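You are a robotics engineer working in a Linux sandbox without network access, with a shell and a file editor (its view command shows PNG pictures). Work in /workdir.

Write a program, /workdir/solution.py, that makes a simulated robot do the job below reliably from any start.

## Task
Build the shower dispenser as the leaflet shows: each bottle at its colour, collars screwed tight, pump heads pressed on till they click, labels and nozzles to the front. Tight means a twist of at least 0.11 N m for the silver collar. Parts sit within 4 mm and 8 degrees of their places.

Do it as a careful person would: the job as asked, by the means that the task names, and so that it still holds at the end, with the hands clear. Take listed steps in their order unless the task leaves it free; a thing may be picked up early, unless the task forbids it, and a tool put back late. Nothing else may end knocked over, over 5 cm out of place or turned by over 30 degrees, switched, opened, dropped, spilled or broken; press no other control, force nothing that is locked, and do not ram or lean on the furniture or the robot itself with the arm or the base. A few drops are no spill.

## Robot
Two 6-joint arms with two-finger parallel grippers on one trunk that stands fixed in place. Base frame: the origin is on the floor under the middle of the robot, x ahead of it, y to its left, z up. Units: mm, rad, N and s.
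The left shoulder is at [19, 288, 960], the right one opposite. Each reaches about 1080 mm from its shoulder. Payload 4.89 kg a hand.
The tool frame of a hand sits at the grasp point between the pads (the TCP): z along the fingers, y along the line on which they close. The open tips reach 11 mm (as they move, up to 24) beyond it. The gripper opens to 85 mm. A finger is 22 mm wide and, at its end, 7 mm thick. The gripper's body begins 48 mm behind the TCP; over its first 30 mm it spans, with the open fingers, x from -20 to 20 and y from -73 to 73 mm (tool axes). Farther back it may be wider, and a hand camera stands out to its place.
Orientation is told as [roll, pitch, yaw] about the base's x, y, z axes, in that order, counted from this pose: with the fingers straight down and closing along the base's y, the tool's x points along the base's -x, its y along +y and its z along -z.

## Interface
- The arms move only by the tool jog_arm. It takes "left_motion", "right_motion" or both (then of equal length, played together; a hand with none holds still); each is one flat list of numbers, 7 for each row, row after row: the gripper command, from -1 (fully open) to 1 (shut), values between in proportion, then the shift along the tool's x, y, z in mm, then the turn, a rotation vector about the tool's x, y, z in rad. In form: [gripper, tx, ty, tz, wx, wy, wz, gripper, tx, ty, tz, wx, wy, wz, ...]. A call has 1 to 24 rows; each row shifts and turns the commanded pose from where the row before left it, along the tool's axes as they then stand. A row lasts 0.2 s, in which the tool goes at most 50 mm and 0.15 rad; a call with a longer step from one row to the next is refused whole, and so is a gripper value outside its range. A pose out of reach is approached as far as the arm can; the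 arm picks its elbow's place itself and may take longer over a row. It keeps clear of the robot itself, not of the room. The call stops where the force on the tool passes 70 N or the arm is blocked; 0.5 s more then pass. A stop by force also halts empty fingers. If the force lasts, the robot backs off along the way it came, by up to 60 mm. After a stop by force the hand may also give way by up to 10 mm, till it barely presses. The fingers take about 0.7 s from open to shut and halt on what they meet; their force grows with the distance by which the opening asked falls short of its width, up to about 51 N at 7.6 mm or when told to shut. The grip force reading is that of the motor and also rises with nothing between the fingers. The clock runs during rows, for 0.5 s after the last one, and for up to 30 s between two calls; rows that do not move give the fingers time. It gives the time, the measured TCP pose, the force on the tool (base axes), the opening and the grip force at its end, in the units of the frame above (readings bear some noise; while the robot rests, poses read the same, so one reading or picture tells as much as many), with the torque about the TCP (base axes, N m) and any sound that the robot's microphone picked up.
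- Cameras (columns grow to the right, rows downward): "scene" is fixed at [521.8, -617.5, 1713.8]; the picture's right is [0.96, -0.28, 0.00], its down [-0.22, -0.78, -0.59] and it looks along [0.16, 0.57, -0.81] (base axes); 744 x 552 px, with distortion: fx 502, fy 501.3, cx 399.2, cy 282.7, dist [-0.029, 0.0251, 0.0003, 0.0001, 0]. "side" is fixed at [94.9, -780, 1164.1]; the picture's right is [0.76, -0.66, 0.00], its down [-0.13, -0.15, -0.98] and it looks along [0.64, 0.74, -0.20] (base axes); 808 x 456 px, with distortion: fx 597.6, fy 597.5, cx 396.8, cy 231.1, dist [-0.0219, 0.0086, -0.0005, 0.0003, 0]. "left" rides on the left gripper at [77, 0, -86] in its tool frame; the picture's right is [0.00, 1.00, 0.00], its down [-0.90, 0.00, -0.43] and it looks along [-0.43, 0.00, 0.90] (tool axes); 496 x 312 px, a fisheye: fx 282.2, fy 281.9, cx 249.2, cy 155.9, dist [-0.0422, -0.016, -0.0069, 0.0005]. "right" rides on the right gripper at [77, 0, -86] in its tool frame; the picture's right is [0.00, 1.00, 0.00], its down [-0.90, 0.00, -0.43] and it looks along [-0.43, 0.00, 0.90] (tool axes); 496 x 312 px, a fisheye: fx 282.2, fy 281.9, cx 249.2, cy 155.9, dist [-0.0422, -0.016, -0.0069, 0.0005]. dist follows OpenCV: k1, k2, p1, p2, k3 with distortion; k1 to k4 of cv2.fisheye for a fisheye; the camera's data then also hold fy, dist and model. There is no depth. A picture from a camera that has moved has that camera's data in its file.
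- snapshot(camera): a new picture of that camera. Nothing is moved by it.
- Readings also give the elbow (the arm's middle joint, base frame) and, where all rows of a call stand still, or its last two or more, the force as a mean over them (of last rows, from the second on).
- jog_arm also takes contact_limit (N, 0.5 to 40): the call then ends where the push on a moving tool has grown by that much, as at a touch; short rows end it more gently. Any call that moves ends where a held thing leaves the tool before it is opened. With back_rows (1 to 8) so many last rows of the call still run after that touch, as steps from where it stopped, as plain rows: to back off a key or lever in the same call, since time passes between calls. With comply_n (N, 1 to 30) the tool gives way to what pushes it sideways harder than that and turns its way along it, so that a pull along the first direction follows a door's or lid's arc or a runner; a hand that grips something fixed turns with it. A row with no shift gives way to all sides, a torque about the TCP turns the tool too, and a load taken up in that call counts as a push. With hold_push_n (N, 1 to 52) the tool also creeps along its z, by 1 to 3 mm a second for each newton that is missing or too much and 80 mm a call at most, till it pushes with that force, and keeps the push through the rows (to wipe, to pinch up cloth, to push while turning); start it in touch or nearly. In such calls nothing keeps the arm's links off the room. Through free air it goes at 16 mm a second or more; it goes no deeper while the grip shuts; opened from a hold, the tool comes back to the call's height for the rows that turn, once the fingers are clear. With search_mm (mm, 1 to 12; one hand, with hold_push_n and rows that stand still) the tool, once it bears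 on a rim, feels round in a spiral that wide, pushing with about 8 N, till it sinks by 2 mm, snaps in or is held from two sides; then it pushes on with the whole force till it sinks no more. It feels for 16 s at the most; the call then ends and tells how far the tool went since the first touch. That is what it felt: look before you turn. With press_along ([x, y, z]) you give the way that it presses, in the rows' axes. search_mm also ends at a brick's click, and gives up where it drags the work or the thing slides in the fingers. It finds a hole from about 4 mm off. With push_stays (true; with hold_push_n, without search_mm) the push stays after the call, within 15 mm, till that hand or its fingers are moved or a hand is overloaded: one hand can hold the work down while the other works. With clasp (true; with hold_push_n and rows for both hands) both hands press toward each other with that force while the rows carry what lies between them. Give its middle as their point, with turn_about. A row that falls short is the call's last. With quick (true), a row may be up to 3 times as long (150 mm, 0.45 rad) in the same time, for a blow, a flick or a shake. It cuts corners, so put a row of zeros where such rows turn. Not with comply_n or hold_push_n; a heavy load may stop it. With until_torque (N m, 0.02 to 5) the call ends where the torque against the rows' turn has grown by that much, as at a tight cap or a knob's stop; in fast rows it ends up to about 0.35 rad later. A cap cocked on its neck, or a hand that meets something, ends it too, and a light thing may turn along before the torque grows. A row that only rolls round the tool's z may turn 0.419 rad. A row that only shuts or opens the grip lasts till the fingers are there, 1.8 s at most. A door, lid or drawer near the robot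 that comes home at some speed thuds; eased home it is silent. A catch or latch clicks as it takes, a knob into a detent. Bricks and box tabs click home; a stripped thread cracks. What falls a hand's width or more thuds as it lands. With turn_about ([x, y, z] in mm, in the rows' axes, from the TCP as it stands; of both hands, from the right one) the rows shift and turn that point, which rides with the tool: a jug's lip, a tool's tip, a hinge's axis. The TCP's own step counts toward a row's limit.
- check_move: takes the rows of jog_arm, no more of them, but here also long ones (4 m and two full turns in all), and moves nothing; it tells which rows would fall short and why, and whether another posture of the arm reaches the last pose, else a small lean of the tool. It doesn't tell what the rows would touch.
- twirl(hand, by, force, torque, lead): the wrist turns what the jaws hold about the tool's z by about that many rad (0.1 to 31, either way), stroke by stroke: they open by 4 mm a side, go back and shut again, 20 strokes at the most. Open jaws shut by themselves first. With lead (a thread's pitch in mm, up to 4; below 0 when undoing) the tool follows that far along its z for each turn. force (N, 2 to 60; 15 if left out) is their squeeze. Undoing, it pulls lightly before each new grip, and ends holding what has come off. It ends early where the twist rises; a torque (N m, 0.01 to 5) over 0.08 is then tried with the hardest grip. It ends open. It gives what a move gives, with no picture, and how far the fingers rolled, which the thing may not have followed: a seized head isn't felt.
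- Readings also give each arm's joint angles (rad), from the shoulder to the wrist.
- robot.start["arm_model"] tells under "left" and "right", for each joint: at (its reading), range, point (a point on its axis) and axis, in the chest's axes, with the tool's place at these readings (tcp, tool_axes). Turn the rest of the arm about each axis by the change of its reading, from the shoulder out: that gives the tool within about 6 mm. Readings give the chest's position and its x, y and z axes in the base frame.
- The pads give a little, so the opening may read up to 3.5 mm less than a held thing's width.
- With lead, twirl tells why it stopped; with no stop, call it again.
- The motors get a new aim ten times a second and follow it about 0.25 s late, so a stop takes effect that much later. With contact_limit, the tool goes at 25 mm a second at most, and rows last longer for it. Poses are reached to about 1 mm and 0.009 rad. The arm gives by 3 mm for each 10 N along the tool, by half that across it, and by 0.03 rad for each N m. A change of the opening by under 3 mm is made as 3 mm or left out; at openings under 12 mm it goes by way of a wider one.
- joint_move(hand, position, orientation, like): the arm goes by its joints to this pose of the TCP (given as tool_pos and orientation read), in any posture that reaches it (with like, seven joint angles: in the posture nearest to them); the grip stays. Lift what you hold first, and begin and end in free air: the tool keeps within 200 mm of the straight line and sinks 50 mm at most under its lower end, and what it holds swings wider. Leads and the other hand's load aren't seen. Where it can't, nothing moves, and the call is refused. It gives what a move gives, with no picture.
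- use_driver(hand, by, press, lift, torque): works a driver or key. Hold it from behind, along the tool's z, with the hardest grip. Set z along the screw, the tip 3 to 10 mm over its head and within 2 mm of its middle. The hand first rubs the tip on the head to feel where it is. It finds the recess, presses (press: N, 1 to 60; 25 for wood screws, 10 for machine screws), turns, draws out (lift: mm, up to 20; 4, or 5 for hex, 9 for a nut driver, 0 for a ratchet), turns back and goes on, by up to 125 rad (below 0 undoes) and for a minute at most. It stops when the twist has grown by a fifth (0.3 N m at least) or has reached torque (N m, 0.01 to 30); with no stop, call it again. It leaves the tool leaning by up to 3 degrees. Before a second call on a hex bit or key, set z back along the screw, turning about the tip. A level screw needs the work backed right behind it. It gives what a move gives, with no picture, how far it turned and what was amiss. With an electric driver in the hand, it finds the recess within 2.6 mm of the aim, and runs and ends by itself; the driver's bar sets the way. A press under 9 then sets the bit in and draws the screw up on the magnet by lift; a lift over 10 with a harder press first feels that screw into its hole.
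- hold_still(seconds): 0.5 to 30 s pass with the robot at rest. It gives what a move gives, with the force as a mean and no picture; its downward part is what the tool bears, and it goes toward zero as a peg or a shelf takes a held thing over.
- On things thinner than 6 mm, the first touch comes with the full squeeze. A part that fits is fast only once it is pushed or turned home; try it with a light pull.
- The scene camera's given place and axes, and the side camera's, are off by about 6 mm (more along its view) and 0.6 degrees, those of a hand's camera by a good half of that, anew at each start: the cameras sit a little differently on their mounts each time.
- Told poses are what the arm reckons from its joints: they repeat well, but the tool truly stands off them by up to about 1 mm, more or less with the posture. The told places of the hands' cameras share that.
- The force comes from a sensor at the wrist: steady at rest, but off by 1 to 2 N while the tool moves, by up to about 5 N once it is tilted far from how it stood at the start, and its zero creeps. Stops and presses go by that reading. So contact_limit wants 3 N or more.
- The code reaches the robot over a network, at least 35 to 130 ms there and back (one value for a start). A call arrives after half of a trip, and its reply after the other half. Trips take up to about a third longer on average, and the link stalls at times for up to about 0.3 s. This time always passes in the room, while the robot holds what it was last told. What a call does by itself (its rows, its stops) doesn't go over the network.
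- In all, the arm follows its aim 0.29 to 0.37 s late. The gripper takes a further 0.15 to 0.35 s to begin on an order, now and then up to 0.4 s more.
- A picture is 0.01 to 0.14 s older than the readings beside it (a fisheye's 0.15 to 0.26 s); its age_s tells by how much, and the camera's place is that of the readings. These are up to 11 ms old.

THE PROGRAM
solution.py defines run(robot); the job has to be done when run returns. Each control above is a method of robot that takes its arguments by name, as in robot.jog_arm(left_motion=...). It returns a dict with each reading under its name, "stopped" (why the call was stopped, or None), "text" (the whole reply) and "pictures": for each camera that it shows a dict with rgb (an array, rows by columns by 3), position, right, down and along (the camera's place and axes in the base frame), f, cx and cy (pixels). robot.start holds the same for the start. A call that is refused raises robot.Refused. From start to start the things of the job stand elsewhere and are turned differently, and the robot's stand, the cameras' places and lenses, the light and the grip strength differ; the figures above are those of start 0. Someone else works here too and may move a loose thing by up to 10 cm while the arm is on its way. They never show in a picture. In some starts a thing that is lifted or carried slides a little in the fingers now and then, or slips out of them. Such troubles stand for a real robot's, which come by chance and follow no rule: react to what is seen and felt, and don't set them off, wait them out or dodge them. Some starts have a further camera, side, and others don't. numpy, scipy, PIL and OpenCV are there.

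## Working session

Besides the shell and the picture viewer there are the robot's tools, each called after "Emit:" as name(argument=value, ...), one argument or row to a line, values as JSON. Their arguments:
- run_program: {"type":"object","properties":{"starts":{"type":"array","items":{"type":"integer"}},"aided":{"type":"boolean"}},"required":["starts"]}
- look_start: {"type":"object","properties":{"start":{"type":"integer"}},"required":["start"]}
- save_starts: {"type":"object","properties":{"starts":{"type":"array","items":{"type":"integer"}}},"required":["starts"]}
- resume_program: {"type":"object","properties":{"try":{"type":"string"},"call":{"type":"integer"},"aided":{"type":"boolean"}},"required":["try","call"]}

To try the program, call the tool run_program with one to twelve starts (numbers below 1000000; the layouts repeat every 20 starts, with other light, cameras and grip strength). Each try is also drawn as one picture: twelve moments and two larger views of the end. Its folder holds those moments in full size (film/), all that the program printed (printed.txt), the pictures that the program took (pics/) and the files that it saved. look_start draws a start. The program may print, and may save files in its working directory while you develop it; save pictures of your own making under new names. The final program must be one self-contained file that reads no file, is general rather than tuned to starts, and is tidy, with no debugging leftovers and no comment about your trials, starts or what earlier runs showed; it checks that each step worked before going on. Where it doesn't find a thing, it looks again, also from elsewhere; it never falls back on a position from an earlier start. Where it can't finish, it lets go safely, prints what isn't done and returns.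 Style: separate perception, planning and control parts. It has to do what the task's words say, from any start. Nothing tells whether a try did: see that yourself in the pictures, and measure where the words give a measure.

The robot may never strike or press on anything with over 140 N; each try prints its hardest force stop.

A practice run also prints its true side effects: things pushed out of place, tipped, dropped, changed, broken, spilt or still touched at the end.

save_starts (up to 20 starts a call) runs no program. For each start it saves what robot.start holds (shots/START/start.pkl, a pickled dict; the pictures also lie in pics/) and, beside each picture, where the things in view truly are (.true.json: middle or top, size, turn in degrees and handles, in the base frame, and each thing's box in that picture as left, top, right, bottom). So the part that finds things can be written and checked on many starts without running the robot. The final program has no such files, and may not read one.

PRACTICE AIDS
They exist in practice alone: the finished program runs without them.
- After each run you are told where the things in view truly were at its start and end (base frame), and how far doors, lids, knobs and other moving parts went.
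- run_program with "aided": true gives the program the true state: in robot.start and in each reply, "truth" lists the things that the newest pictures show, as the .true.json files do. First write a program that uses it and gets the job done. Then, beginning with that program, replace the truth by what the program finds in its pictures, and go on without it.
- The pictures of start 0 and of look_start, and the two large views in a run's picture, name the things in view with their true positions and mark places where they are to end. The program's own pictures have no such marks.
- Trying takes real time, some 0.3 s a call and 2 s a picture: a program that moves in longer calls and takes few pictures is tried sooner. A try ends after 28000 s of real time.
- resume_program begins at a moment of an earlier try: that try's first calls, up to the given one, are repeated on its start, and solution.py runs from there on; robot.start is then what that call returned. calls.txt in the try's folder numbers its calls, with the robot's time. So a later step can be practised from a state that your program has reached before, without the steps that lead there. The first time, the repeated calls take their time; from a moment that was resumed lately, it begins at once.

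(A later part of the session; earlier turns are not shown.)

Emit:
run_program(
  starts=[180,181,182,183,184,185,186,187,188,189],
  aided=false,
)

```text
start 180: the program ran to its end; ended at 856 s after 420 calls; force stops 0; side effects: none; picture: runs/028_start180/film.png
truly, at the start (base frame, mm): dispenser caddy middle [703.0, -110.0, 857.0], turned 138.0 degrees; green shampoo bottle middle [740.0, 135.0, 899.0], turned -84.0 degrees; white pump middle [747.0, -275.0, 906.0], turned -90.0 degrees; purple conditioner bottle middle [722.0, 294.0, 899.0], turned -84.0 degrees; white pump middle [747.0, -355.0, 906.0], turned -90.0 degrees; orange body wash bottle middle [719.0, 230.0, 899.0], turned 89.0 degrees; white pump middle [747.0, -435.0, 906.0], turned -90.0 degrees; black lock plate middle [641.0, 204.0, 857.0], turned -84.0 degrees; silver collar middle [690.0, -275.0, 855.0], turned -90.0 degrees; black pump head middle [628.0, -295.0, 856.0], turned -6.0 degrees; silver collar middle [690.0, -355.0, 855.0], turned -90.0 degrees; black pump head middle [630.0, -356.0, 856.0], turned 0.0 degrees; silver collar middle [690.0, -435.0, 855.0], turned -90.0 degrees; black pump head middle [630.0, -436.0, 856.0], turned 0.0 degrees; pump board middle [685.0, -355.0, 878.0], turned -90.0 degrees; bottle board middle [691.0, 210.0, 846.0], turned -84.0 degrees
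truly, at the end (base frame, mm): dispenser caddy middle [669.0, -75.0, 857.0], turned -90.0 degrees; green shampoo bottle middle [669.0, -14.0, 901.0], turned -92.0 degrees; white pump middle [670.0, -15.0, 921.0], turned -92.0 degrees; purple conditioner bottle middle [670.0, -75.0, 901.0], turned -92.0 degrees; white pump middle [669.0, -75.0, 921.0], turned -69.0 degrees; orange body wash bottle middle [670.0, -135.0, 901.0], turned -92.0 degrees; white pump middle [670.0, -136.0, 921.0], turned -91.0 degrees; black lock plate middle [669.0, -76.0, 935.0], turned -90.0 degrees; silver collar middle [669.0, -14.0, 950.0], turned -85.0 degrees; black pump head middle [658.0, -14.0, 978.0], turned -91.0 degrees; silver collar middle [670.0, -75.0, 950.0], turned -89.0 degrees; black pump head middle [658.0, -75.0, 978.0], turned -91.0 degrees; silver collar middle [670.0, -135.0, 950.0], turned -86.0 degrees; black pump head middle [658.0, -136.0, 978.0], turned -91.0 degrees; pump board middle [685.0, -355.0, 878.0], turned -90.0 degrees
truly, parts that move: wax pot's bail turns from 0 (shut) to 180 (open) degrees: -0 at the start, -0 to -0 on the way, -0 at the end; make-up drawer slides from 0 (shut) to 360 (open) mm: 0 at the start, 0 to 0 on the way, 0 at the end; UV steriliser start button slides from 0 (shut) to 2 (open) mm: -0 at the start, -0 to -0 on the way, -0 at the end; UV steriliser lid turns from 0 (shut) to 105 (open) degrees: -0 at the start, -0 to -0 on the way, -0 at the end; heated roller set switch turns from 0 (shut) to 14 (open) degrees: -0 at the start, -0 to -0 on the way, -0 at the end; nail drawer slides from 0 (shut) to 360 (open) mm: 0 at the start, 0 to 0 on the way, 0 at the end
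Looking again: the caddy is not where it was.
The green bottle did not go home.
The dispenser is built.

start 181: the program ran to its end; ended at 776 s after 384 calls; force stops 0; side effects: none; picture: runs/028_start181/film.png
truly, at the start (base frame, mm): dispenser caddy middle [723.0, 110.0, 857.0], turned -96.0 degrees; green shampoo bottle middle [793.0, 347.0, 899.0], turned -89.0 degrees; white pump middle [807.0, -79.0, 906.0], turned -96.0 degrees; purple conditioner bottle middle [789.0, 507.0, 899.0], turned -89.0 degrees; white pump middle [799.0, -158.0, 906.0], turned -96.0 degrees; orange body wash bottle middle [791.0, 427.0, 899.0], turned -89.0 degrees; white pump middle [790.0, -238.0, 906.0], turned -96.0 degrees; black lock plate middle [701.0, 425.0, 857.0], turned -89.0 degrees; silver collar middle [751.0, -72.0, 855.0], turned -96.0 degrees; black pump head middle [691.0, -67.0, 856.0], turned -6.0 degrees; silver collar middle [742.0, -152.0, 855.0], turned -96.0 degrees; black pump head middle [682.0, -147.0, 856.0], turned -6.0 degrees; silver collar middle [733.0, -231.0, 855.0], turned -96.0 degrees; black pump head middle [673.0, -226.0, 856.0], turned -6.0 degrees; bottle board middle [751.0, 426.0, 846.0], turned -89.0 degrees; pump board middle [737.0, -151.0, 878.0], turned -96.0 degrees
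truly, at the end (base frame, mm): dispenser caddy middle [674.0, 99.0, 857.0], turned -90.0 degrees; green shampoo bottle middle [675.0, 159.0, 901.0], turned -92.0 degrees; white pump middle [674.0, 159.0, 921.0], turned -108.0 degrees; purple conditioner bottle middle [675.0, 100.0, 901.0], turned -93.0 degrees; white pump middle [675.0, 100.0, 921.0], turned -101.0 degrees; orange body wash bottle middle [674.0, 40.0, 901.0], turned -93.0 degrees; white pump middle [673.0, 40.0, 921.0], turned -91.0 degrees; black lock plate middle [674.0, 101.0, 935.0], turned -90.0 degrees; silver collar middle [675.0, 159.0, 950.0], turned -95.0 degrees; black pump head middle [663.0, 159.0, 978.0], turned -88.0 degrees; silver collar middle [675.0, 100.0, 950.0], turned -97.0 degrees; black pump head middle [664.0, 100.0, 978.0], turned -88.0 degrees; silver collar middle [674.0, 40.0, 950.0], turned -95.0 degrees; black pump head middle [662.0, 39.0, 978.0], turned -88.0 degrees; bottle board middle [751.0, 426.0, 846.0], turned -89.0 degrees
truly, parts that move: wax pot's bail turns from 0 (shut) to 180 (open) degrees: -0 at the start, -0 to -0 on the way, -0 at the end; UV steriliser start button slides from 0 (shut) to 2 (open) mm: -0 at the start, -0 to -0 on the way, -0 at the end; UV steriliser lid turns from 0 (shut) to 105 (open) degrees: -0 at the start, -0 to -0 on the way, -0 at the end; steamer nozzle turns from 0 (shut) to 30 (open) degrees: -0 at the start, -0 to -0 on the way, -0 at the end; nail drawer slides from 0 (shut) to 360 (open) mm: 0 at the start, 0 to 0 on the way, 0 at the end
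The dispenser is built.

start 182: the program ran to its end; ended at 749 s after 371 calls; force stops 0; side effects: none; picture: runs/028_start182/film.png
truly, at the start (base frame, mm): dispenser caddy middle [642.0, 84.0, 857.0], turned -92.0 degrees; green shampoo bottle middle [679.0, 279.0, 899.0], turned -84.0 degrees; white pump middle [705.0, -139.0, 906.0], turned -92.0 degrees; purple conditioner bottle middle [668.0, 456.0, 899.0], turned -40.0 degrees; white pump middle [702.0, -219.0, 906.0], turned -92.0 degrees; orange body wash bottle middle [670.0, 358.0, 899.0], turned -84.0 degrees; white pump middle [699.0, -299.0, 906.0], turned -92.0 degrees; black lock plate middle [580.0, 348.0, 857.0], turned -84.0 degrees; silver collar middle [648.0, -137.0, 855.0], turned -92.0 degrees; black pump head middle [588.0, -135.0, 856.0], turned -2.0 degrees; silver collar middle [645.0, -216.0, 855.0], turned -92.0 degrees; black pump head middle [592.0, -221.0, 856.0], turned -84.0 degrees; silver collar middle [642.0, -296.0, 855.0], turned -92.0 degrees; black pump head middle [582.0, -295.0, 856.0], turned -2.0 degrees; pump board middle [640.0, -216.0, 878.0], turned -92.0 degrees; bottle board middle [630.0, 354.0, 846.0], turned -84.0 degrees
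truly, at the end (base frame, mm): dispenser caddy middle [615.0, 69.0, 857.0], turned -90.0 degrees; green shampoo bottle middle [614.0, 129.0, 901.0], turned -93.0 degrees; white pump middle [614.0, 129.0, 921.0], turned -102.0 degrees; purple conditioner bottle middle [614.0, 69.0, 901.0], turned -93.0 degrees; white pump middle [614.0, 69.0, 921.0], turned -85.0 degrees; orange body wash bottle middle [615.0, 9.0, 901.0], turned -92.0 degrees; white pump middle [615.0, 9.0, 921.0], turned -90.0 degrees; black lock plate middle [614.0, 70.0, 935.0], turned -89.0 degrees; silver collar middle [614.0, 129.0, 950.0], turned -96.0 degrees; black pump head middle [603.0, 129.0, 978.0], turned -88.0 degrees; silver collar middle [614.0, 69.0, 950.0], turned -92.0 degrees; black pump head middle [603.0, 69.0, 978.0], turned -89.0 degrees; silver collar middle [615.0, 9.0, 950.0], turned -94.0 degrees; black pump head middle [604.0, 9.0, 978.0], turned -89.0 degrees; bottle board middle [630.0, 354.0, 846.0], turned -84.0 degrees
truly, parts that move: UV steriliser start button slides from 0 (shut) to 2 (open) mm: -0 at the start, -0 to -0 on the way, -0 at the end; wax pot's bail turns from 0 (shut) to 180 (open) degrees: -0 at the start, -0 to -0 on the way, -0 at the end; make-up drawer slides from 0 (shut) to 360 (open) mm: 0 at the start, 0 to 0 on the way, 0 at the end; UV steriliser lid turns from 0 (shut) to 105 (open) degrees: -0 at the start, -0 to -0 on the way, -0 at the end; heated roller set switch turns from 0 (shut) to 14 (open) degrees: -0 at the start, -0 to -0 on the way, -0 at the end; steamer nozzle turns from 0 (shut) to 30 (open) degrees: -0 at the start, -0 to -0 on the way, -0 at the end; nail drawer slides from 0 (shut) to 360 (open) mm: 0 at the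 start, 0 to 0 on the way, 0 at the end
The dispenser is built.

start 183: the program ran to its end; ended at 794 s after 378 calls; force stops 0; side effects: none; picture: runs/028_start183/film.png
truly, at the start (base frame, mm): dispenser caddy middle [652.0, 107.0, 857.0], turned -114.0 degrees; green shampoo bottle middle [680.0, 323.0, 899.0], turned -91.0 degrees; white pump middle [697.0, -75.0, 906.0], turned -90.0 degrees; purple conditioner bottle middle [682.0, 483.0, 899.0], turned -91.0 degrees; white pump middle [697.0, -155.0, 906.0], turned -90.0 degrees; orange body wash bottle middle [681.0, 403.0, 899.0], turned -91.0 degrees; white pump middle [697.0, -235.0, 906.0], turned -90.0 degrees; black lock plate middle [591.0, 404.0, 857.0], turned -91.0 degrees; silver collar middle [640.0, -75.0, 855.0], turned -90.0 degrees; black pump head middle [580.0, -76.0, 856.0], turned 0.0 degrees; silver collar middle [640.0, -155.0, 855.0], turned -90.0 degrees; black pump head middle [580.0, -156.0, 856.0], turned 0.0 degrees; silver collar middle [640.0, -235.0, 855.0], turned -90.0 degrees; black pump head middle [580.0, -236.0, 856.0], turned 0.0 degrees; pump board middle [635.0, -155.0, 878.0], turned -90.0 degrees; bottle board middle [641.0, 404.0, 846.0], turned -91.0 degrees
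truly, at the end (base frame, mm): dispenser caddy middle [613.0, 117.0, 857.0], turned -90.0 degrees; green shampoo bottle middle [613.0, 177.0, 901.0], turned -93.0 degrees; white pump middle [613.0, 177.0, 921.0], turned -91.0 degrees; purple conditioner bottle middle [613.0, 117.0, 901.0], turned -93.0 degrees; white pump middle [613.0, 117.0, 921.0], turned -96.0 degrees; orange body wash bottle middle [613.0, 57.0, 901.0], turned -93.0 degrees; white pump middle [613.0, 57.0, 921.0], turned -94.0 degrees; black lock plate middle [613.0, 117.0, 935.0], turned -89.0 degrees; silver collar middle [613.0, 177.0, 950.0], turned -90.0 degrees; black pump head middle [601.0, 177.0, 979.0], turned -89.0 degrees; silver collar middle [613.0, 117.0, 950.0], turned -93.0 degrees; black pump head middle [601.0, 117.0, 978.0], turned -90.0 degrees; silver collar middle [613.0, 57.0, 950.0], turned -92.0 degrees; black pump head middle [601.0, 57.0, 978.0], turned -89.0 degrees; bottle board middle [641.0, 404.0, 846.0], turned -91.0 degrees
truly, parts that move: UV steriliser start button slides from 0 (shut) to 2 (open) mm: -0 at the start, -0 to -0 on the way, -0 at the end; wax pot's bail turns from 0 (shut) to 180 (open) degrees: -0 at the start, -0 to -0 on the way, -0 at the end; UV steriliser lid turns from 0 (shut) to 105 (open) degrees: -0 at the start, -0 to -0 on the way, -0 at the end; nail drawer slides from 0 (shut) to 360 (open) mm: 0 at the start, 0 to 0 on the way, 0 at the end
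The dispenser is built.

start 184: the program ran to its end; ended at 759 s after 379 calls; force stops 0; side effects: none; picture: runs/028_start184/film.png
truly, at the start (base frame, mm): dispenser caddy middle [669.0, -33.0, 857.0], turned -60.0 degrees; green shampoo bottle middle [728.0, 189.0, 899.0], turned -82.0 degrees; white pump middle [761.0, -226.0, 906.0], turned -91.0 degrees; purple conditioner bottle middle [705.0, 348.0, 899.0], turned -82.0 degrees; white pump middle [760.0, -306.0, 906.0], turned -91.0 degrees; orange body wash bottle middle [731.0, 275.0, 899.0], turned 175.0 degrees; white pump middle [758.0, -386.0, 906.0], turned -91.0 degrees; black lock plate middle [627.0, 256.0, 857.0], turned -82.0 degrees; silver collar middle [704.0, -225.0, 855.0], turned -91.0 degrees; black pump head middle [644.0, -225.0, 856.0], turned -1.0 degrees; silver collar middle [703.0, -305.0, 855.0], turned -91.0 degrees; black pump head middle [643.0, -305.0, 856.0], turned -1.0 degrees; silver collar middle [701.0, -385.0, 855.0], turned -91.0 degrees; black pump head middle [641.0, -385.0, 856.0], turned -1.0 degrees; bottle board middle [677.0, 263.0, 846.0], turned -82.0 degrees; pump board middle [698.0, -305.0, 878.0], turned -91.0 degrees
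truly, at the end (base frame, mm): dispenser caddy middle [668.0, -20.0, 857.0], turned -90.0 degrees; green shampoo bottle middle [668.0, 40.0, 901.0], turned -93.0 degrees; white pump middle [669.0, 40.0, 921.0], turned -94.0 degrees; purple conditioner bottle middle [668.0, -21.0, 901.0], turned -92.0 degrees; white pump middle [668.0, -21.0, 921.0], turned -95.0 degrees; orange body wash bottle middle [668.0, -80.0, 901.0], turned -93.0 degrees; white pump middle [668.0, -80.0, 921.0], turned -93.0 degrees; black lock plate middle [667.0, -20.0, 935.0], turned -90.0 degrees; silver collar middle [668.0, 40.0, 950.0], turned -93.0 degrees; black pump head middle [657.0, 40.0, 978.0], turned -89.0 degrees; silver collar middle [668.0, -21.0, 950.0], turned -91.0 degrees; black pump head middle [656.0, -21.0, 978.0], turned -90.0 degrees; silver collar middle [668.0, -80.0, 950.0], turned -88.0 degrees; black pump head middle [656.0, -80.0, 978.0], turned -90.0 degrees; pump board middle [698.0, -305.0, 878.0], turned -91.0 degrees
truly, parts that move: wax pot's bail turns from 0 (shut) to 180 (open) degrees: -0 at the start, -0 to -0 on the way, -0 at the end; make-up drawer slides from 0 (shut) to 360 (open) mm: 0 at the start, 0 to 0 on the way, 0 at the end; UV steriliser start button slides from 0 (shut) to 2 (open) mm: -0 at the start, -0 to -0 on the way, -0 at the end; heated roller set switch turns from 0 (shut) to 14 (open) degrees: -0 at the start, -0 to -0 on the way, -0 at the end; steamer nozzle turns from 0 (shut) to 30 (open) degrees: -0 at the start, -0 to -0 on the way, -0 at the end; nail drawer slides from 0 (shut) to 360 (open) mm: 0 at the start, 0 to 0 on the way, 0 at the end
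The dispenser is built.

start 185: the program ran to its end; ended at 841 s after 417 calls; force stops 0; side effects: none; picture: runs/028_start185/film.png
truly, at the start (base frame, mm): dispenser caddy middle [578.0, 23.0, 857.0], turned -76.0 degrees; green shampoo bottle middle [628.0, 208.0, 899.0], turned -85.0 degrees; white pump middle [643.0, -182.0, 906.0], turned -87.0 degrees; purple conditioner bottle middle [614.0, 367.0, 899.0], turned -85.0 degrees; white pump middle [646.0, -262.0, 906.0], turned -87.0 degrees; orange body wash bottle middle [621.0, 287.0, 899.0], turned -85.0 degrees; white pump middle [650.0, -342.0, 906.0], turned -87.0 degrees; black lock plate middle [531.0, 280.0, 857.0], turned -85.0 degrees; silver collar middle [586.0, -185.0, 855.0], turned -87.0 degrees; black pump head middle [526.0, -189.0, 856.0], turned 3.0 degrees; silver collar middle [590.0, -265.0, 855.0], turned -87.0 degrees; black pump head middle [510.0, -264.0, 856.0], turned -31.0 degrees; silver collar middle [593.0, -345.0, 855.0], turned -87.0 degrees; black pump head middle [533.0, -348.0, 856.0], turned 3.0 degrees; pump board middle [585.0, -265.0, 878.0], turned -87.0 degrees; bottle board middle [581.0, 284.0, 846.0], turned -85.0 degrees
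truly, at the end (base frame, mm): dispenser caddy middle [561.0, 9.0, 857.0], turned -90.0 degrees; green shampoo bottle middle [562.0, 69.0, 901.0], turned -93.0 degrees; white pump middle [561.0, 69.0, 921.0], turned -96.0 degrees; purple conditioner bottle middle [561.0, 9.0, 901.0], turned -93.0 degrees; white pump middle [561.0, 10.0, 921.0], turned -89.0 degrees; orange body wash bottle middle [561.0, -51.0, 901.0], turned -92.0 degrees; white pump middle [561.0, -51.0, 921.0], turned -89.0 degrees; black lock plate middle [562.0, 10.0, 935.0], turned -91.0 degrees; silver collar middle [562.0, 69.0, 950.0], turned -93.0 degrees; black pump head middle [550.0, 69.0, 978.0], turned -89.0 degrees; silver collar middle [561.0, 9.0, 950.0], turned -89.0 degrees; black pump head middle [550.0, -52.0, 978.0], turned -89.0 degrees; silver collar middle [561.0, -51.0, 950.0], turned -90.0 degrees; black pump head middle [550.0, 10.0, 978.0], turned -88.0 degrees; bottle board middle [581.0, 284.0, 846.0], turned -85.0 degrees; pump board middle [579.0, -263.0, 878.0], turned -88.0 degrees
truly, parts that move: UV steriliser start button slides from 0 (shut) to 2 (open) mm: -0 at the start, -0 to -0 on the way, -0 at the end; wax pot's bail turns from 0 (shut) to 180 (open) degrees: -0 at the start, -0 to -0 on the way, -0 at the end; nail drawer slides from 0 (shut) to 360 (open) mm: 0 at the start, 0 to 0 on the way, 0 at the end
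Starting anew: the pump head could not be taken.
The dispenser is built.

start 186: the program ran to its end; ended at 798 s after 384 calls; force stops 0; side effects: none; picture: runs/028_start186/film.png
truly, at the start (base frame, mm): dispenser caddy middle [634.0, 29.0, 857.0], turned 35.0 degrees; green shampoo bottle middle [689.0, 219.0, 899.0], turned -91.0 degrees; white pump middle [695.0, -164.0, 906.0], turned -94.0 degrees; purple conditioner bottle middle [691.0, 379.0, 899.0], turned -91.0 degrees; white pump middle [689.0, -244.0, 906.0], turned -94.0 degrees; orange body wash bottle middle [690.0, 299.0, 899.0], turned -91.0 degrees; white pump middle [683.0, -324.0, 906.0], turned -94.0 degrees; black lock plate middle [600.0, 300.0, 857.0], turned -91.0 degrees; silver collar middle [638.0, -160.0, 855.0], turned -94.0 degrees; black pump head middle [578.0, -157.0, 856.0], turned -4.0 degrees; silver collar middle [632.0, -240.0, 855.0], turned -94.0 degrees; black pump head middle [572.0, -236.0, 856.0], turned -4.0 degrees; silver collar middle [626.0, -319.0, 855.0], turned -94.0 degrees; black pump head middle [566.0, -316.0, 856.0], turned -4.0 degrees; bottle board middle [650.0, 299.0, 846.0], turned -91.0 degrees; pump board middle [627.0, -239.0, 878.0], turned -94.0 degrees
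truly, at the end (base frame, mm): dispenser caddy middle [619.0, 30.0, 857.0], turned -90.0 degrees; green shampoo bottle middle [620.0, 90.0, 901.0], turned -93.0 degrees; white pump middle [620.0, 91.0, 921.0], turned -94.0 degrees; purple conditioner bottle middle [619.0, 30.0, 901.0], turned -93.0 degrees; white pump middle [619.0, 30.0, 921.0], turned -100.0 degrees; orange body wash bottle middle [619.0, -30.0, 901.0], turned -93.0 degrees; white pump middle [618.0, -29.0, 921.0], turned -93.0 degrees; black lock plate middle [618.0, 31.0, 935.0], turned -91.0 degrees; silver collar middle [620.0, 90.0, 950.0], turned -93.0 degrees; black pump head middle [609.0, 90.0, 978.0], turned -88.0 degrees; silver collar middle [619.0, 30.0, 950.0], turned -92.0 degrees; black pump head middle [607.0, 30.0, 978.0], turned -88.0 degrees; silver collar middle [619.0, -30.0, 950.0], turned -96.0 degrees; black pump head middle [607.0, -30.0, 978.0], turned -88.0 degrees; bottle board middle [650.0, 299.0, 846.0], turned -91.0 degrees; pump board middle [627.0, -239.0, 878.0], turned -94.0 degrees
truly, parts that move: UV steriliser start button slides from 0 (shut) to 2 (open) mm: -0 at the start, -0 to -0 on the way, -0 at the end; wax pot's bail turns from 0 (shut) to 180 (open) degrees: -0 at the start, -0 to -0 on the way, -0 at the end; make-up drawer slides from 0 (shut) to 360 (open) mm: 0 at the start, 0 to 0 on the way, 0 at the end; UV steriliser lid turns from 0 (shut) to 105 (open) degrees: -0 at the start, -0 to -0 on the way, -0 at the end; nail drawer slides from 0 (shut) to 360 (open) mm: 0 at the start, 0 to 0 on the way, 0 at the end
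The dispenser is built.

start 187: the program ran to its end; ended at 984 s after 465 calls; force stops 0; side effects: none; picture: runs/028_start187/film.png
truly, at the start (base frame, mm): dispenser caddy middle [580.0, 24.0, 857.0], turned 26.0 degrees; green shampoo bottle middle [639.0, 226.0, 899.0], turned -93.0 degrees; white pump middle [647.0, -177.0, 906.0], turned -89.0 degrees; purple conditioner bottle middle [648.0, 386.0, 899.0], turned -93.0 degrees; white pump middle [648.0, -257.0, 906.0], turned -89.0 degrees; orange body wash bottle middle [644.0, 306.0, 899.0], turned -93.0 degrees; white pump middle [650.0, -336.0, 906.0], turned -89.0 degrees; black lock plate middle [554.0, 311.0, 857.0], turned -93.0 degrees; silver collar middle [590.0, -178.0, 855.0], turned -89.0 degrees; black pump head middle [530.0, -181.0, 856.0], turned 1.0 degrees; silver collar middle [591.0, -258.0, 855.0], turned -89.0 degrees; black pump head middle [532.0, -261.0, 856.0], turned 1.0 degrees; silver collar middle [593.0, -338.0, 855.0], turned -89.0 degrees; black pump head middle [533.0, -341.0, 856.0], turned 1.0 degrees; bottle board middle [604.0, 308.0, 846.0], turned -93.0 degrees; UV steriliser start button middle [744.0, 300.0, 868.0], slid to -0.0 (shut 0.0, open 2.0)
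truly, at the end (base frame, mm): dispenser caddy middle [574.0, 25.0, 857.0], turned -90.0 degrees; green shampoo bottle middle [574.0, 85.0, 901.0], turned -93.0 degrees; white pump middle [574.0, 85.0, 921.0], turned -90.0 degrees; purple conditioner bottle middle [575.0, 26.0, 901.0], turned -90.0 degrees; white pump middle [575.0, 25.0, 921.0], turned -100.0 degrees; orange body wash bottle middle [574.0, -34.0, 901.0], turned -92.0 degrees; white pump middle [574.0, -35.0, 921.0], turned -80.0 degrees; black lock plate middle [574.0, 27.0, 935.0], turned -91.0 degrees; silver collar middle [574.0, 85.0, 950.0], turned -87.0 degrees; black pump head middle [563.0, 85.0, 978.0], turned -89.0 degrees; silver collar middle [575.0, 26.0, 950.0], turned -85.0 degrees; black pump head middle [564.0, 25.0, 978.0], turned -89.0 degrees; silver collar middle [574.0, -34.0, 950.0], turned -92.0 degrees; black pump head middle [563.0, -35.0, 978.0], turned -89.0 degrees; bottle board middle [604.0, 308.0, 846.0], turned -93.0 degrees; pump board middle [586.0, -258.0, 878.0], turned -89.0 degrees
truly, parts that move: UV steriliser start button slides from 0 (shut) to 2 (open) mm: -0 at the start, -0 to -0 on the way, -0 at the end; wax pot's bail turns from 0 (shut) to 180 (open) degrees: -0 at the start, -0 to -0 on the way, -0 at the end; make-up drawer slides from 0 (shut) to 360 (open) mm: 0 at the start, 0 to 0 on the way, 0 at the end; UV steriliser lid turns from 0 (shut) to 105 (open) degrees: -0 at the start, -0 to -0 on the way, -0 at the end; heated roller set switch turns from 0 (shut) to 14 (open) degrees: -0 at the start, -0 to -0 on the way, -0 at the end; nail drawer slides from 0 (shut) to 360 (open) mm: 0 at the start, 0 to 0 on the way, 0 at the end
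Turning a nozzle to the front.
Starting anew: the pump head slipped out of the fingers.
Setting the pump head down to take it anew.
Setting the pump head down to take it anew.
The dispenser is built.

start 188: the program ran to its end; ended at 794 s after 391 calls; force stops 0; side effects: none; picture: runs/028_start188/film.png
truly, at the start (base frame, mm): dispenser caddy middle [638.0, -41.0, 857.0], turned -175.0 degrees; green shampoo bottle middle [691.0, 239.0, 899.0], turned -89.0 degrees; white pump middle [705.0, -160.0, 906.0], turned -87.0 degrees; purple conditioner bottle middle [680.0, 417.0, 899.0], turned -136.0 degrees; white pump middle [710.0, -240.0, 906.0], turned -87.0 degrees; orange body wash bottle middle [690.0, 319.0, 899.0], turned -89.0 degrees; white pump middle [715.0, -320.0, 906.0], turned -87.0 degrees; black lock plate middle [600.0, 318.0, 857.0], turned -89.0 degrees; silver collar middle [648.0, -164.0, 855.0], turned -87.0 degrees; black pump head middle [589.0, -168.0, 856.0], turned 3.0 degrees; silver collar middle [653.0, -243.0, 855.0], turned -87.0 degrees; black pump head middle [593.0, -248.0, 856.0], turned 3.0 degrees; silver collar middle [658.0, -323.0, 855.0], turned -87.0 degrees; black pump head middle [598.0, -328.0, 856.0], turned 3.0 degrees; bottle board middle [650.0, 318.0, 846.0], turned -89.0 degrees; pump board middle [648.0, -244.0, 878.0], turned -87.0 degrees
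truly, at the end (base frame, mm): dispenser caddy middle [629.0, 37.0, 857.0], turned -90.0 degrees; green shampoo bottle middle [630.0, 97.0, 901.0], turned -92.0 degrees; white pump middle [629.0, 97.0, 921.0], turned -102.0 degrees; purple conditioner bottle middle [630.0, 37.0, 901.0], turned -92.0 degrees; white pump middle [630.0, 37.0, 921.0], turned -91.0 degrees; orange body wash bottle middle [630.0, -23.0, 901.0], turned -92.0 degrees; white pump middle [630.0, -23.0, 921.0], turned -93.0 degrees; black lock plate middle [629.0, 38.0, 935.0], turned -90.0 degrees; silver collar middle [630.0, 97.0, 950.0], turned -91.0 degrees; black pump head middle [618.0, 97.0, 978.0], turned -89.0 degrees; silver collar middle [630.0, 37.0, 950.0], turned -86.0 degrees; black pump head middle [618.0, 37.0, 978.0], turned -89.0 degrees; silver collar middle [630.0, -23.0, 950.0], turned -87.0 degrees; black pump head middle [619.0, -23.0, 978.0], turned -89.0 degrees; bottle board middle [650.0, 318.0, 846.0], turned -89.0 degrees
truly, parts that move: UV steriliser start button slides from 0 (shut) to 2 (open) mm: -0 at the start, -0 to -0 on the way, -0 at the end; wax pot's bail turns from 0 (shut) to 180 (open) degrees: -0 at the start, -0 to -0 on the way, -0 at the end; make-up drawer slides from 0 (shut) to 360 (open) mm: 0 at the start, 0 to 0 on the way, 0 at the end; UV steriliser lid turns from 0 (shut) to 105 (open) degrees: -0 at the start, -0 to -0 on the way, -0 at the end; steamer nozzle turns from 0 (shut) to 30 (open) degrees: -0 at the start, -0 to -0 on the way, -0 at the end; nail drawer slides from 0 (shut) to 360 (open) mm: 0 at the start, 0 to 0 on the way, 0 at the end
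The dispenser is built.

start 189: the program ran to its end; ended at 798 s after 396 calls; force stops 0; side effects: none; picture: runs/028_start189/film.png
truly, at the start (base frame, mm): dispenser caddy middle [688.0, -22.0, 857.0], turned 16.0 degrees; green shampoo bottle middle [733.0, 172.0, 899.0], turned -91.0 degrees; white pump middle [744.0, -190.0, 906.0], turned -86.0 degrees; purple conditioner bottle middle [725.0, 316.0, 899.0], turned 107.0 degrees; white pump middle [750.0, -270.0, 906.0], turned -86.0 degrees; orange body wash bottle middle [748.0, 245.0, 899.0], turned 114.0 degrees; white pump middle [756.0, -349.0, 906.0], turned -86.0 degrees; black lock plate middle [643.0, 253.0, 857.0], turned -91.0 degrees; silver collar middle [687.0, -194.0, 855.0], turned -86.0 degrees; black pump head middle [627.0, -200.0, 856.0], turned 4.0 degrees; silver collar middle [693.0, -274.0, 855.0], turned -86.0 degrees; black pump head middle [633.0, -279.0, 856.0], turned 4.0 degrees; silver collar middle [699.0, -354.0, 855.0], turned -86.0 degrees; black pump head middle [639.0, -359.0, 856.0], turned 4.0 degrees; pump board middle [688.0, -274.0, 878.0], turned -86.0 degrees; wax pot's bail middle [875.0, -480.0, 899.0], turned to -0.0 degrees (shut 0.0, open 180.0)
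truly, at the end (base frame, mm): dispenser caddy middle [671.0, -10.0, 857.0], turned -90.0 degrees; green shampoo bottle middle [671.0, 51.0, 901.0], turned -91.0 degrees; white pump middle [672.0, 51.0, 921.0], turned -86.0 degrees; purple conditioner bottle middle [671.0, -10.0, 901.0], turned -91.0 degrees; white pump middle [671.0, -11.0, 921.0], turned -86.0 degrees; orange body wash bottle middle [672.0, -71.0, 901.0], turned -91.0 degrees; white pump middle [672.0, -71.0, 921.0], turned -94.0 degrees; black lock plate middle [671.0, -9.0, 935.0], turned -90.0 degrees; silver collar middle [671.0, 51.0, 950.0], turned -83.0 degrees; black pump head middle [661.0, 50.0, 978.0], turned -87.0 degrees; silver collar middle [671.0, -10.0, 950.0], turned -86.0 degrees; black pump head middle [659.0, -11.0, 978.0], turned -87.0 degrees; silver collar middle [672.0, -71.0, 950.0], turned -83.0 degrees; black pump head middle [661.0, -72.0, 978.0], turned -88.0 degrees
truly, parts that move: wax pot's bail turns from 0 (shut) to 180 (open) degrees: -0 at the start, -0 to -0 on the way, -0 at the end; make-up drawer slides from 0 (shut) to 360 (open) mm: 0 at the start, 0 to 0 on the way, 0 at the end; UV steriliser start button slides from 0 (shut) to 2 (open) mm: -0 at the start, -0 to -0 on the way, -0 at the end; UV steriliser lid turns from 0 (shut) to 105 (open) degrees: -0 at the start, -0 to -0 on the way, -0 at the end; nail drawer slides from 0 (shut) to 360 (open) mm: 0 at the start, 0 to 0 on the way, 0 at the end
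The dispenser is built.
```

View /workdir/runs/028_start187/film.png

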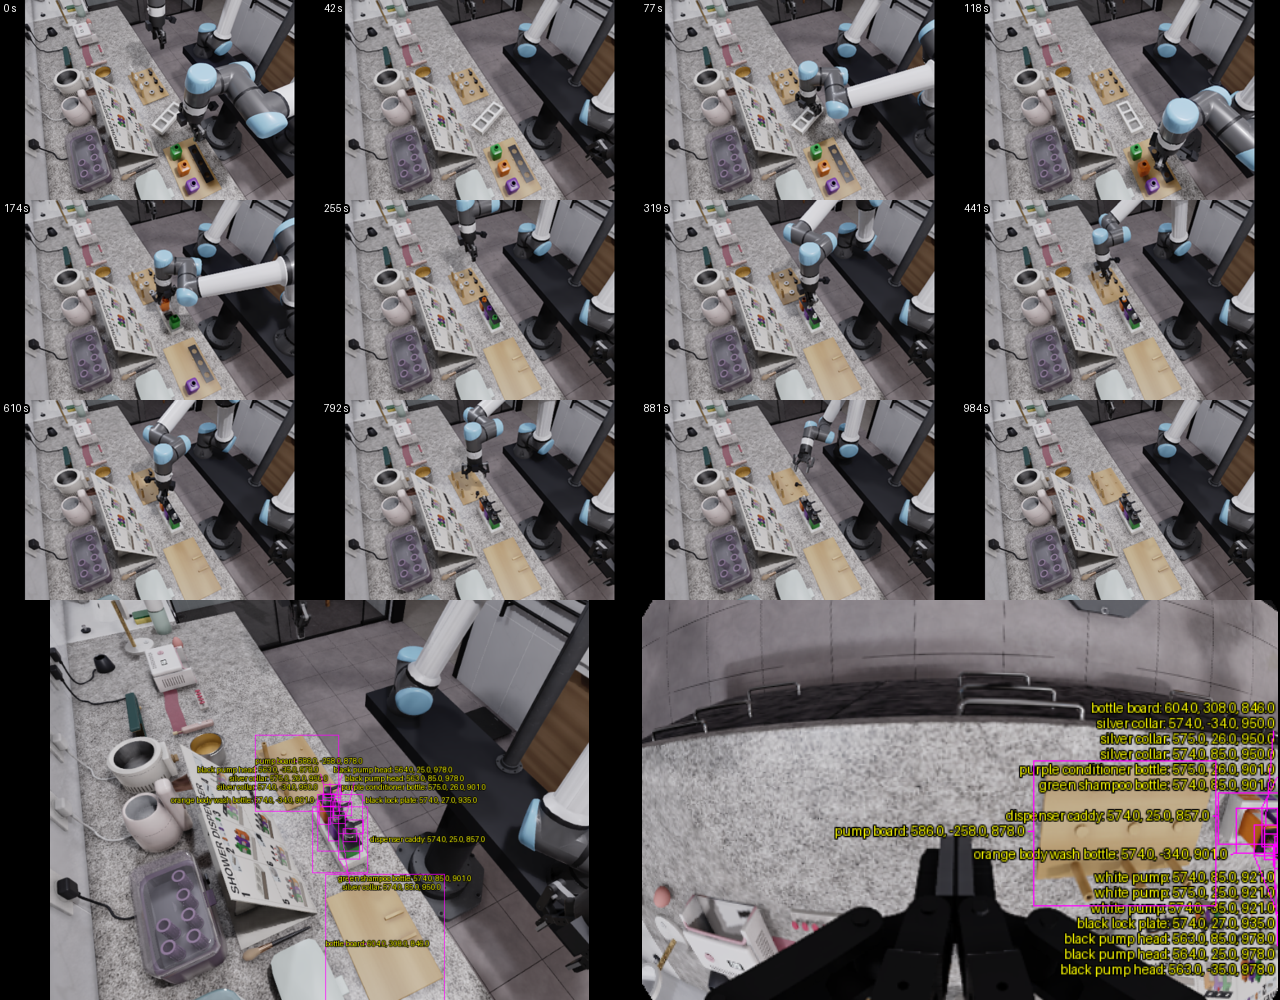

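```bash
cd /workdir; cmp solution.py dev/sol_028.py
```

```text
(no output)
```

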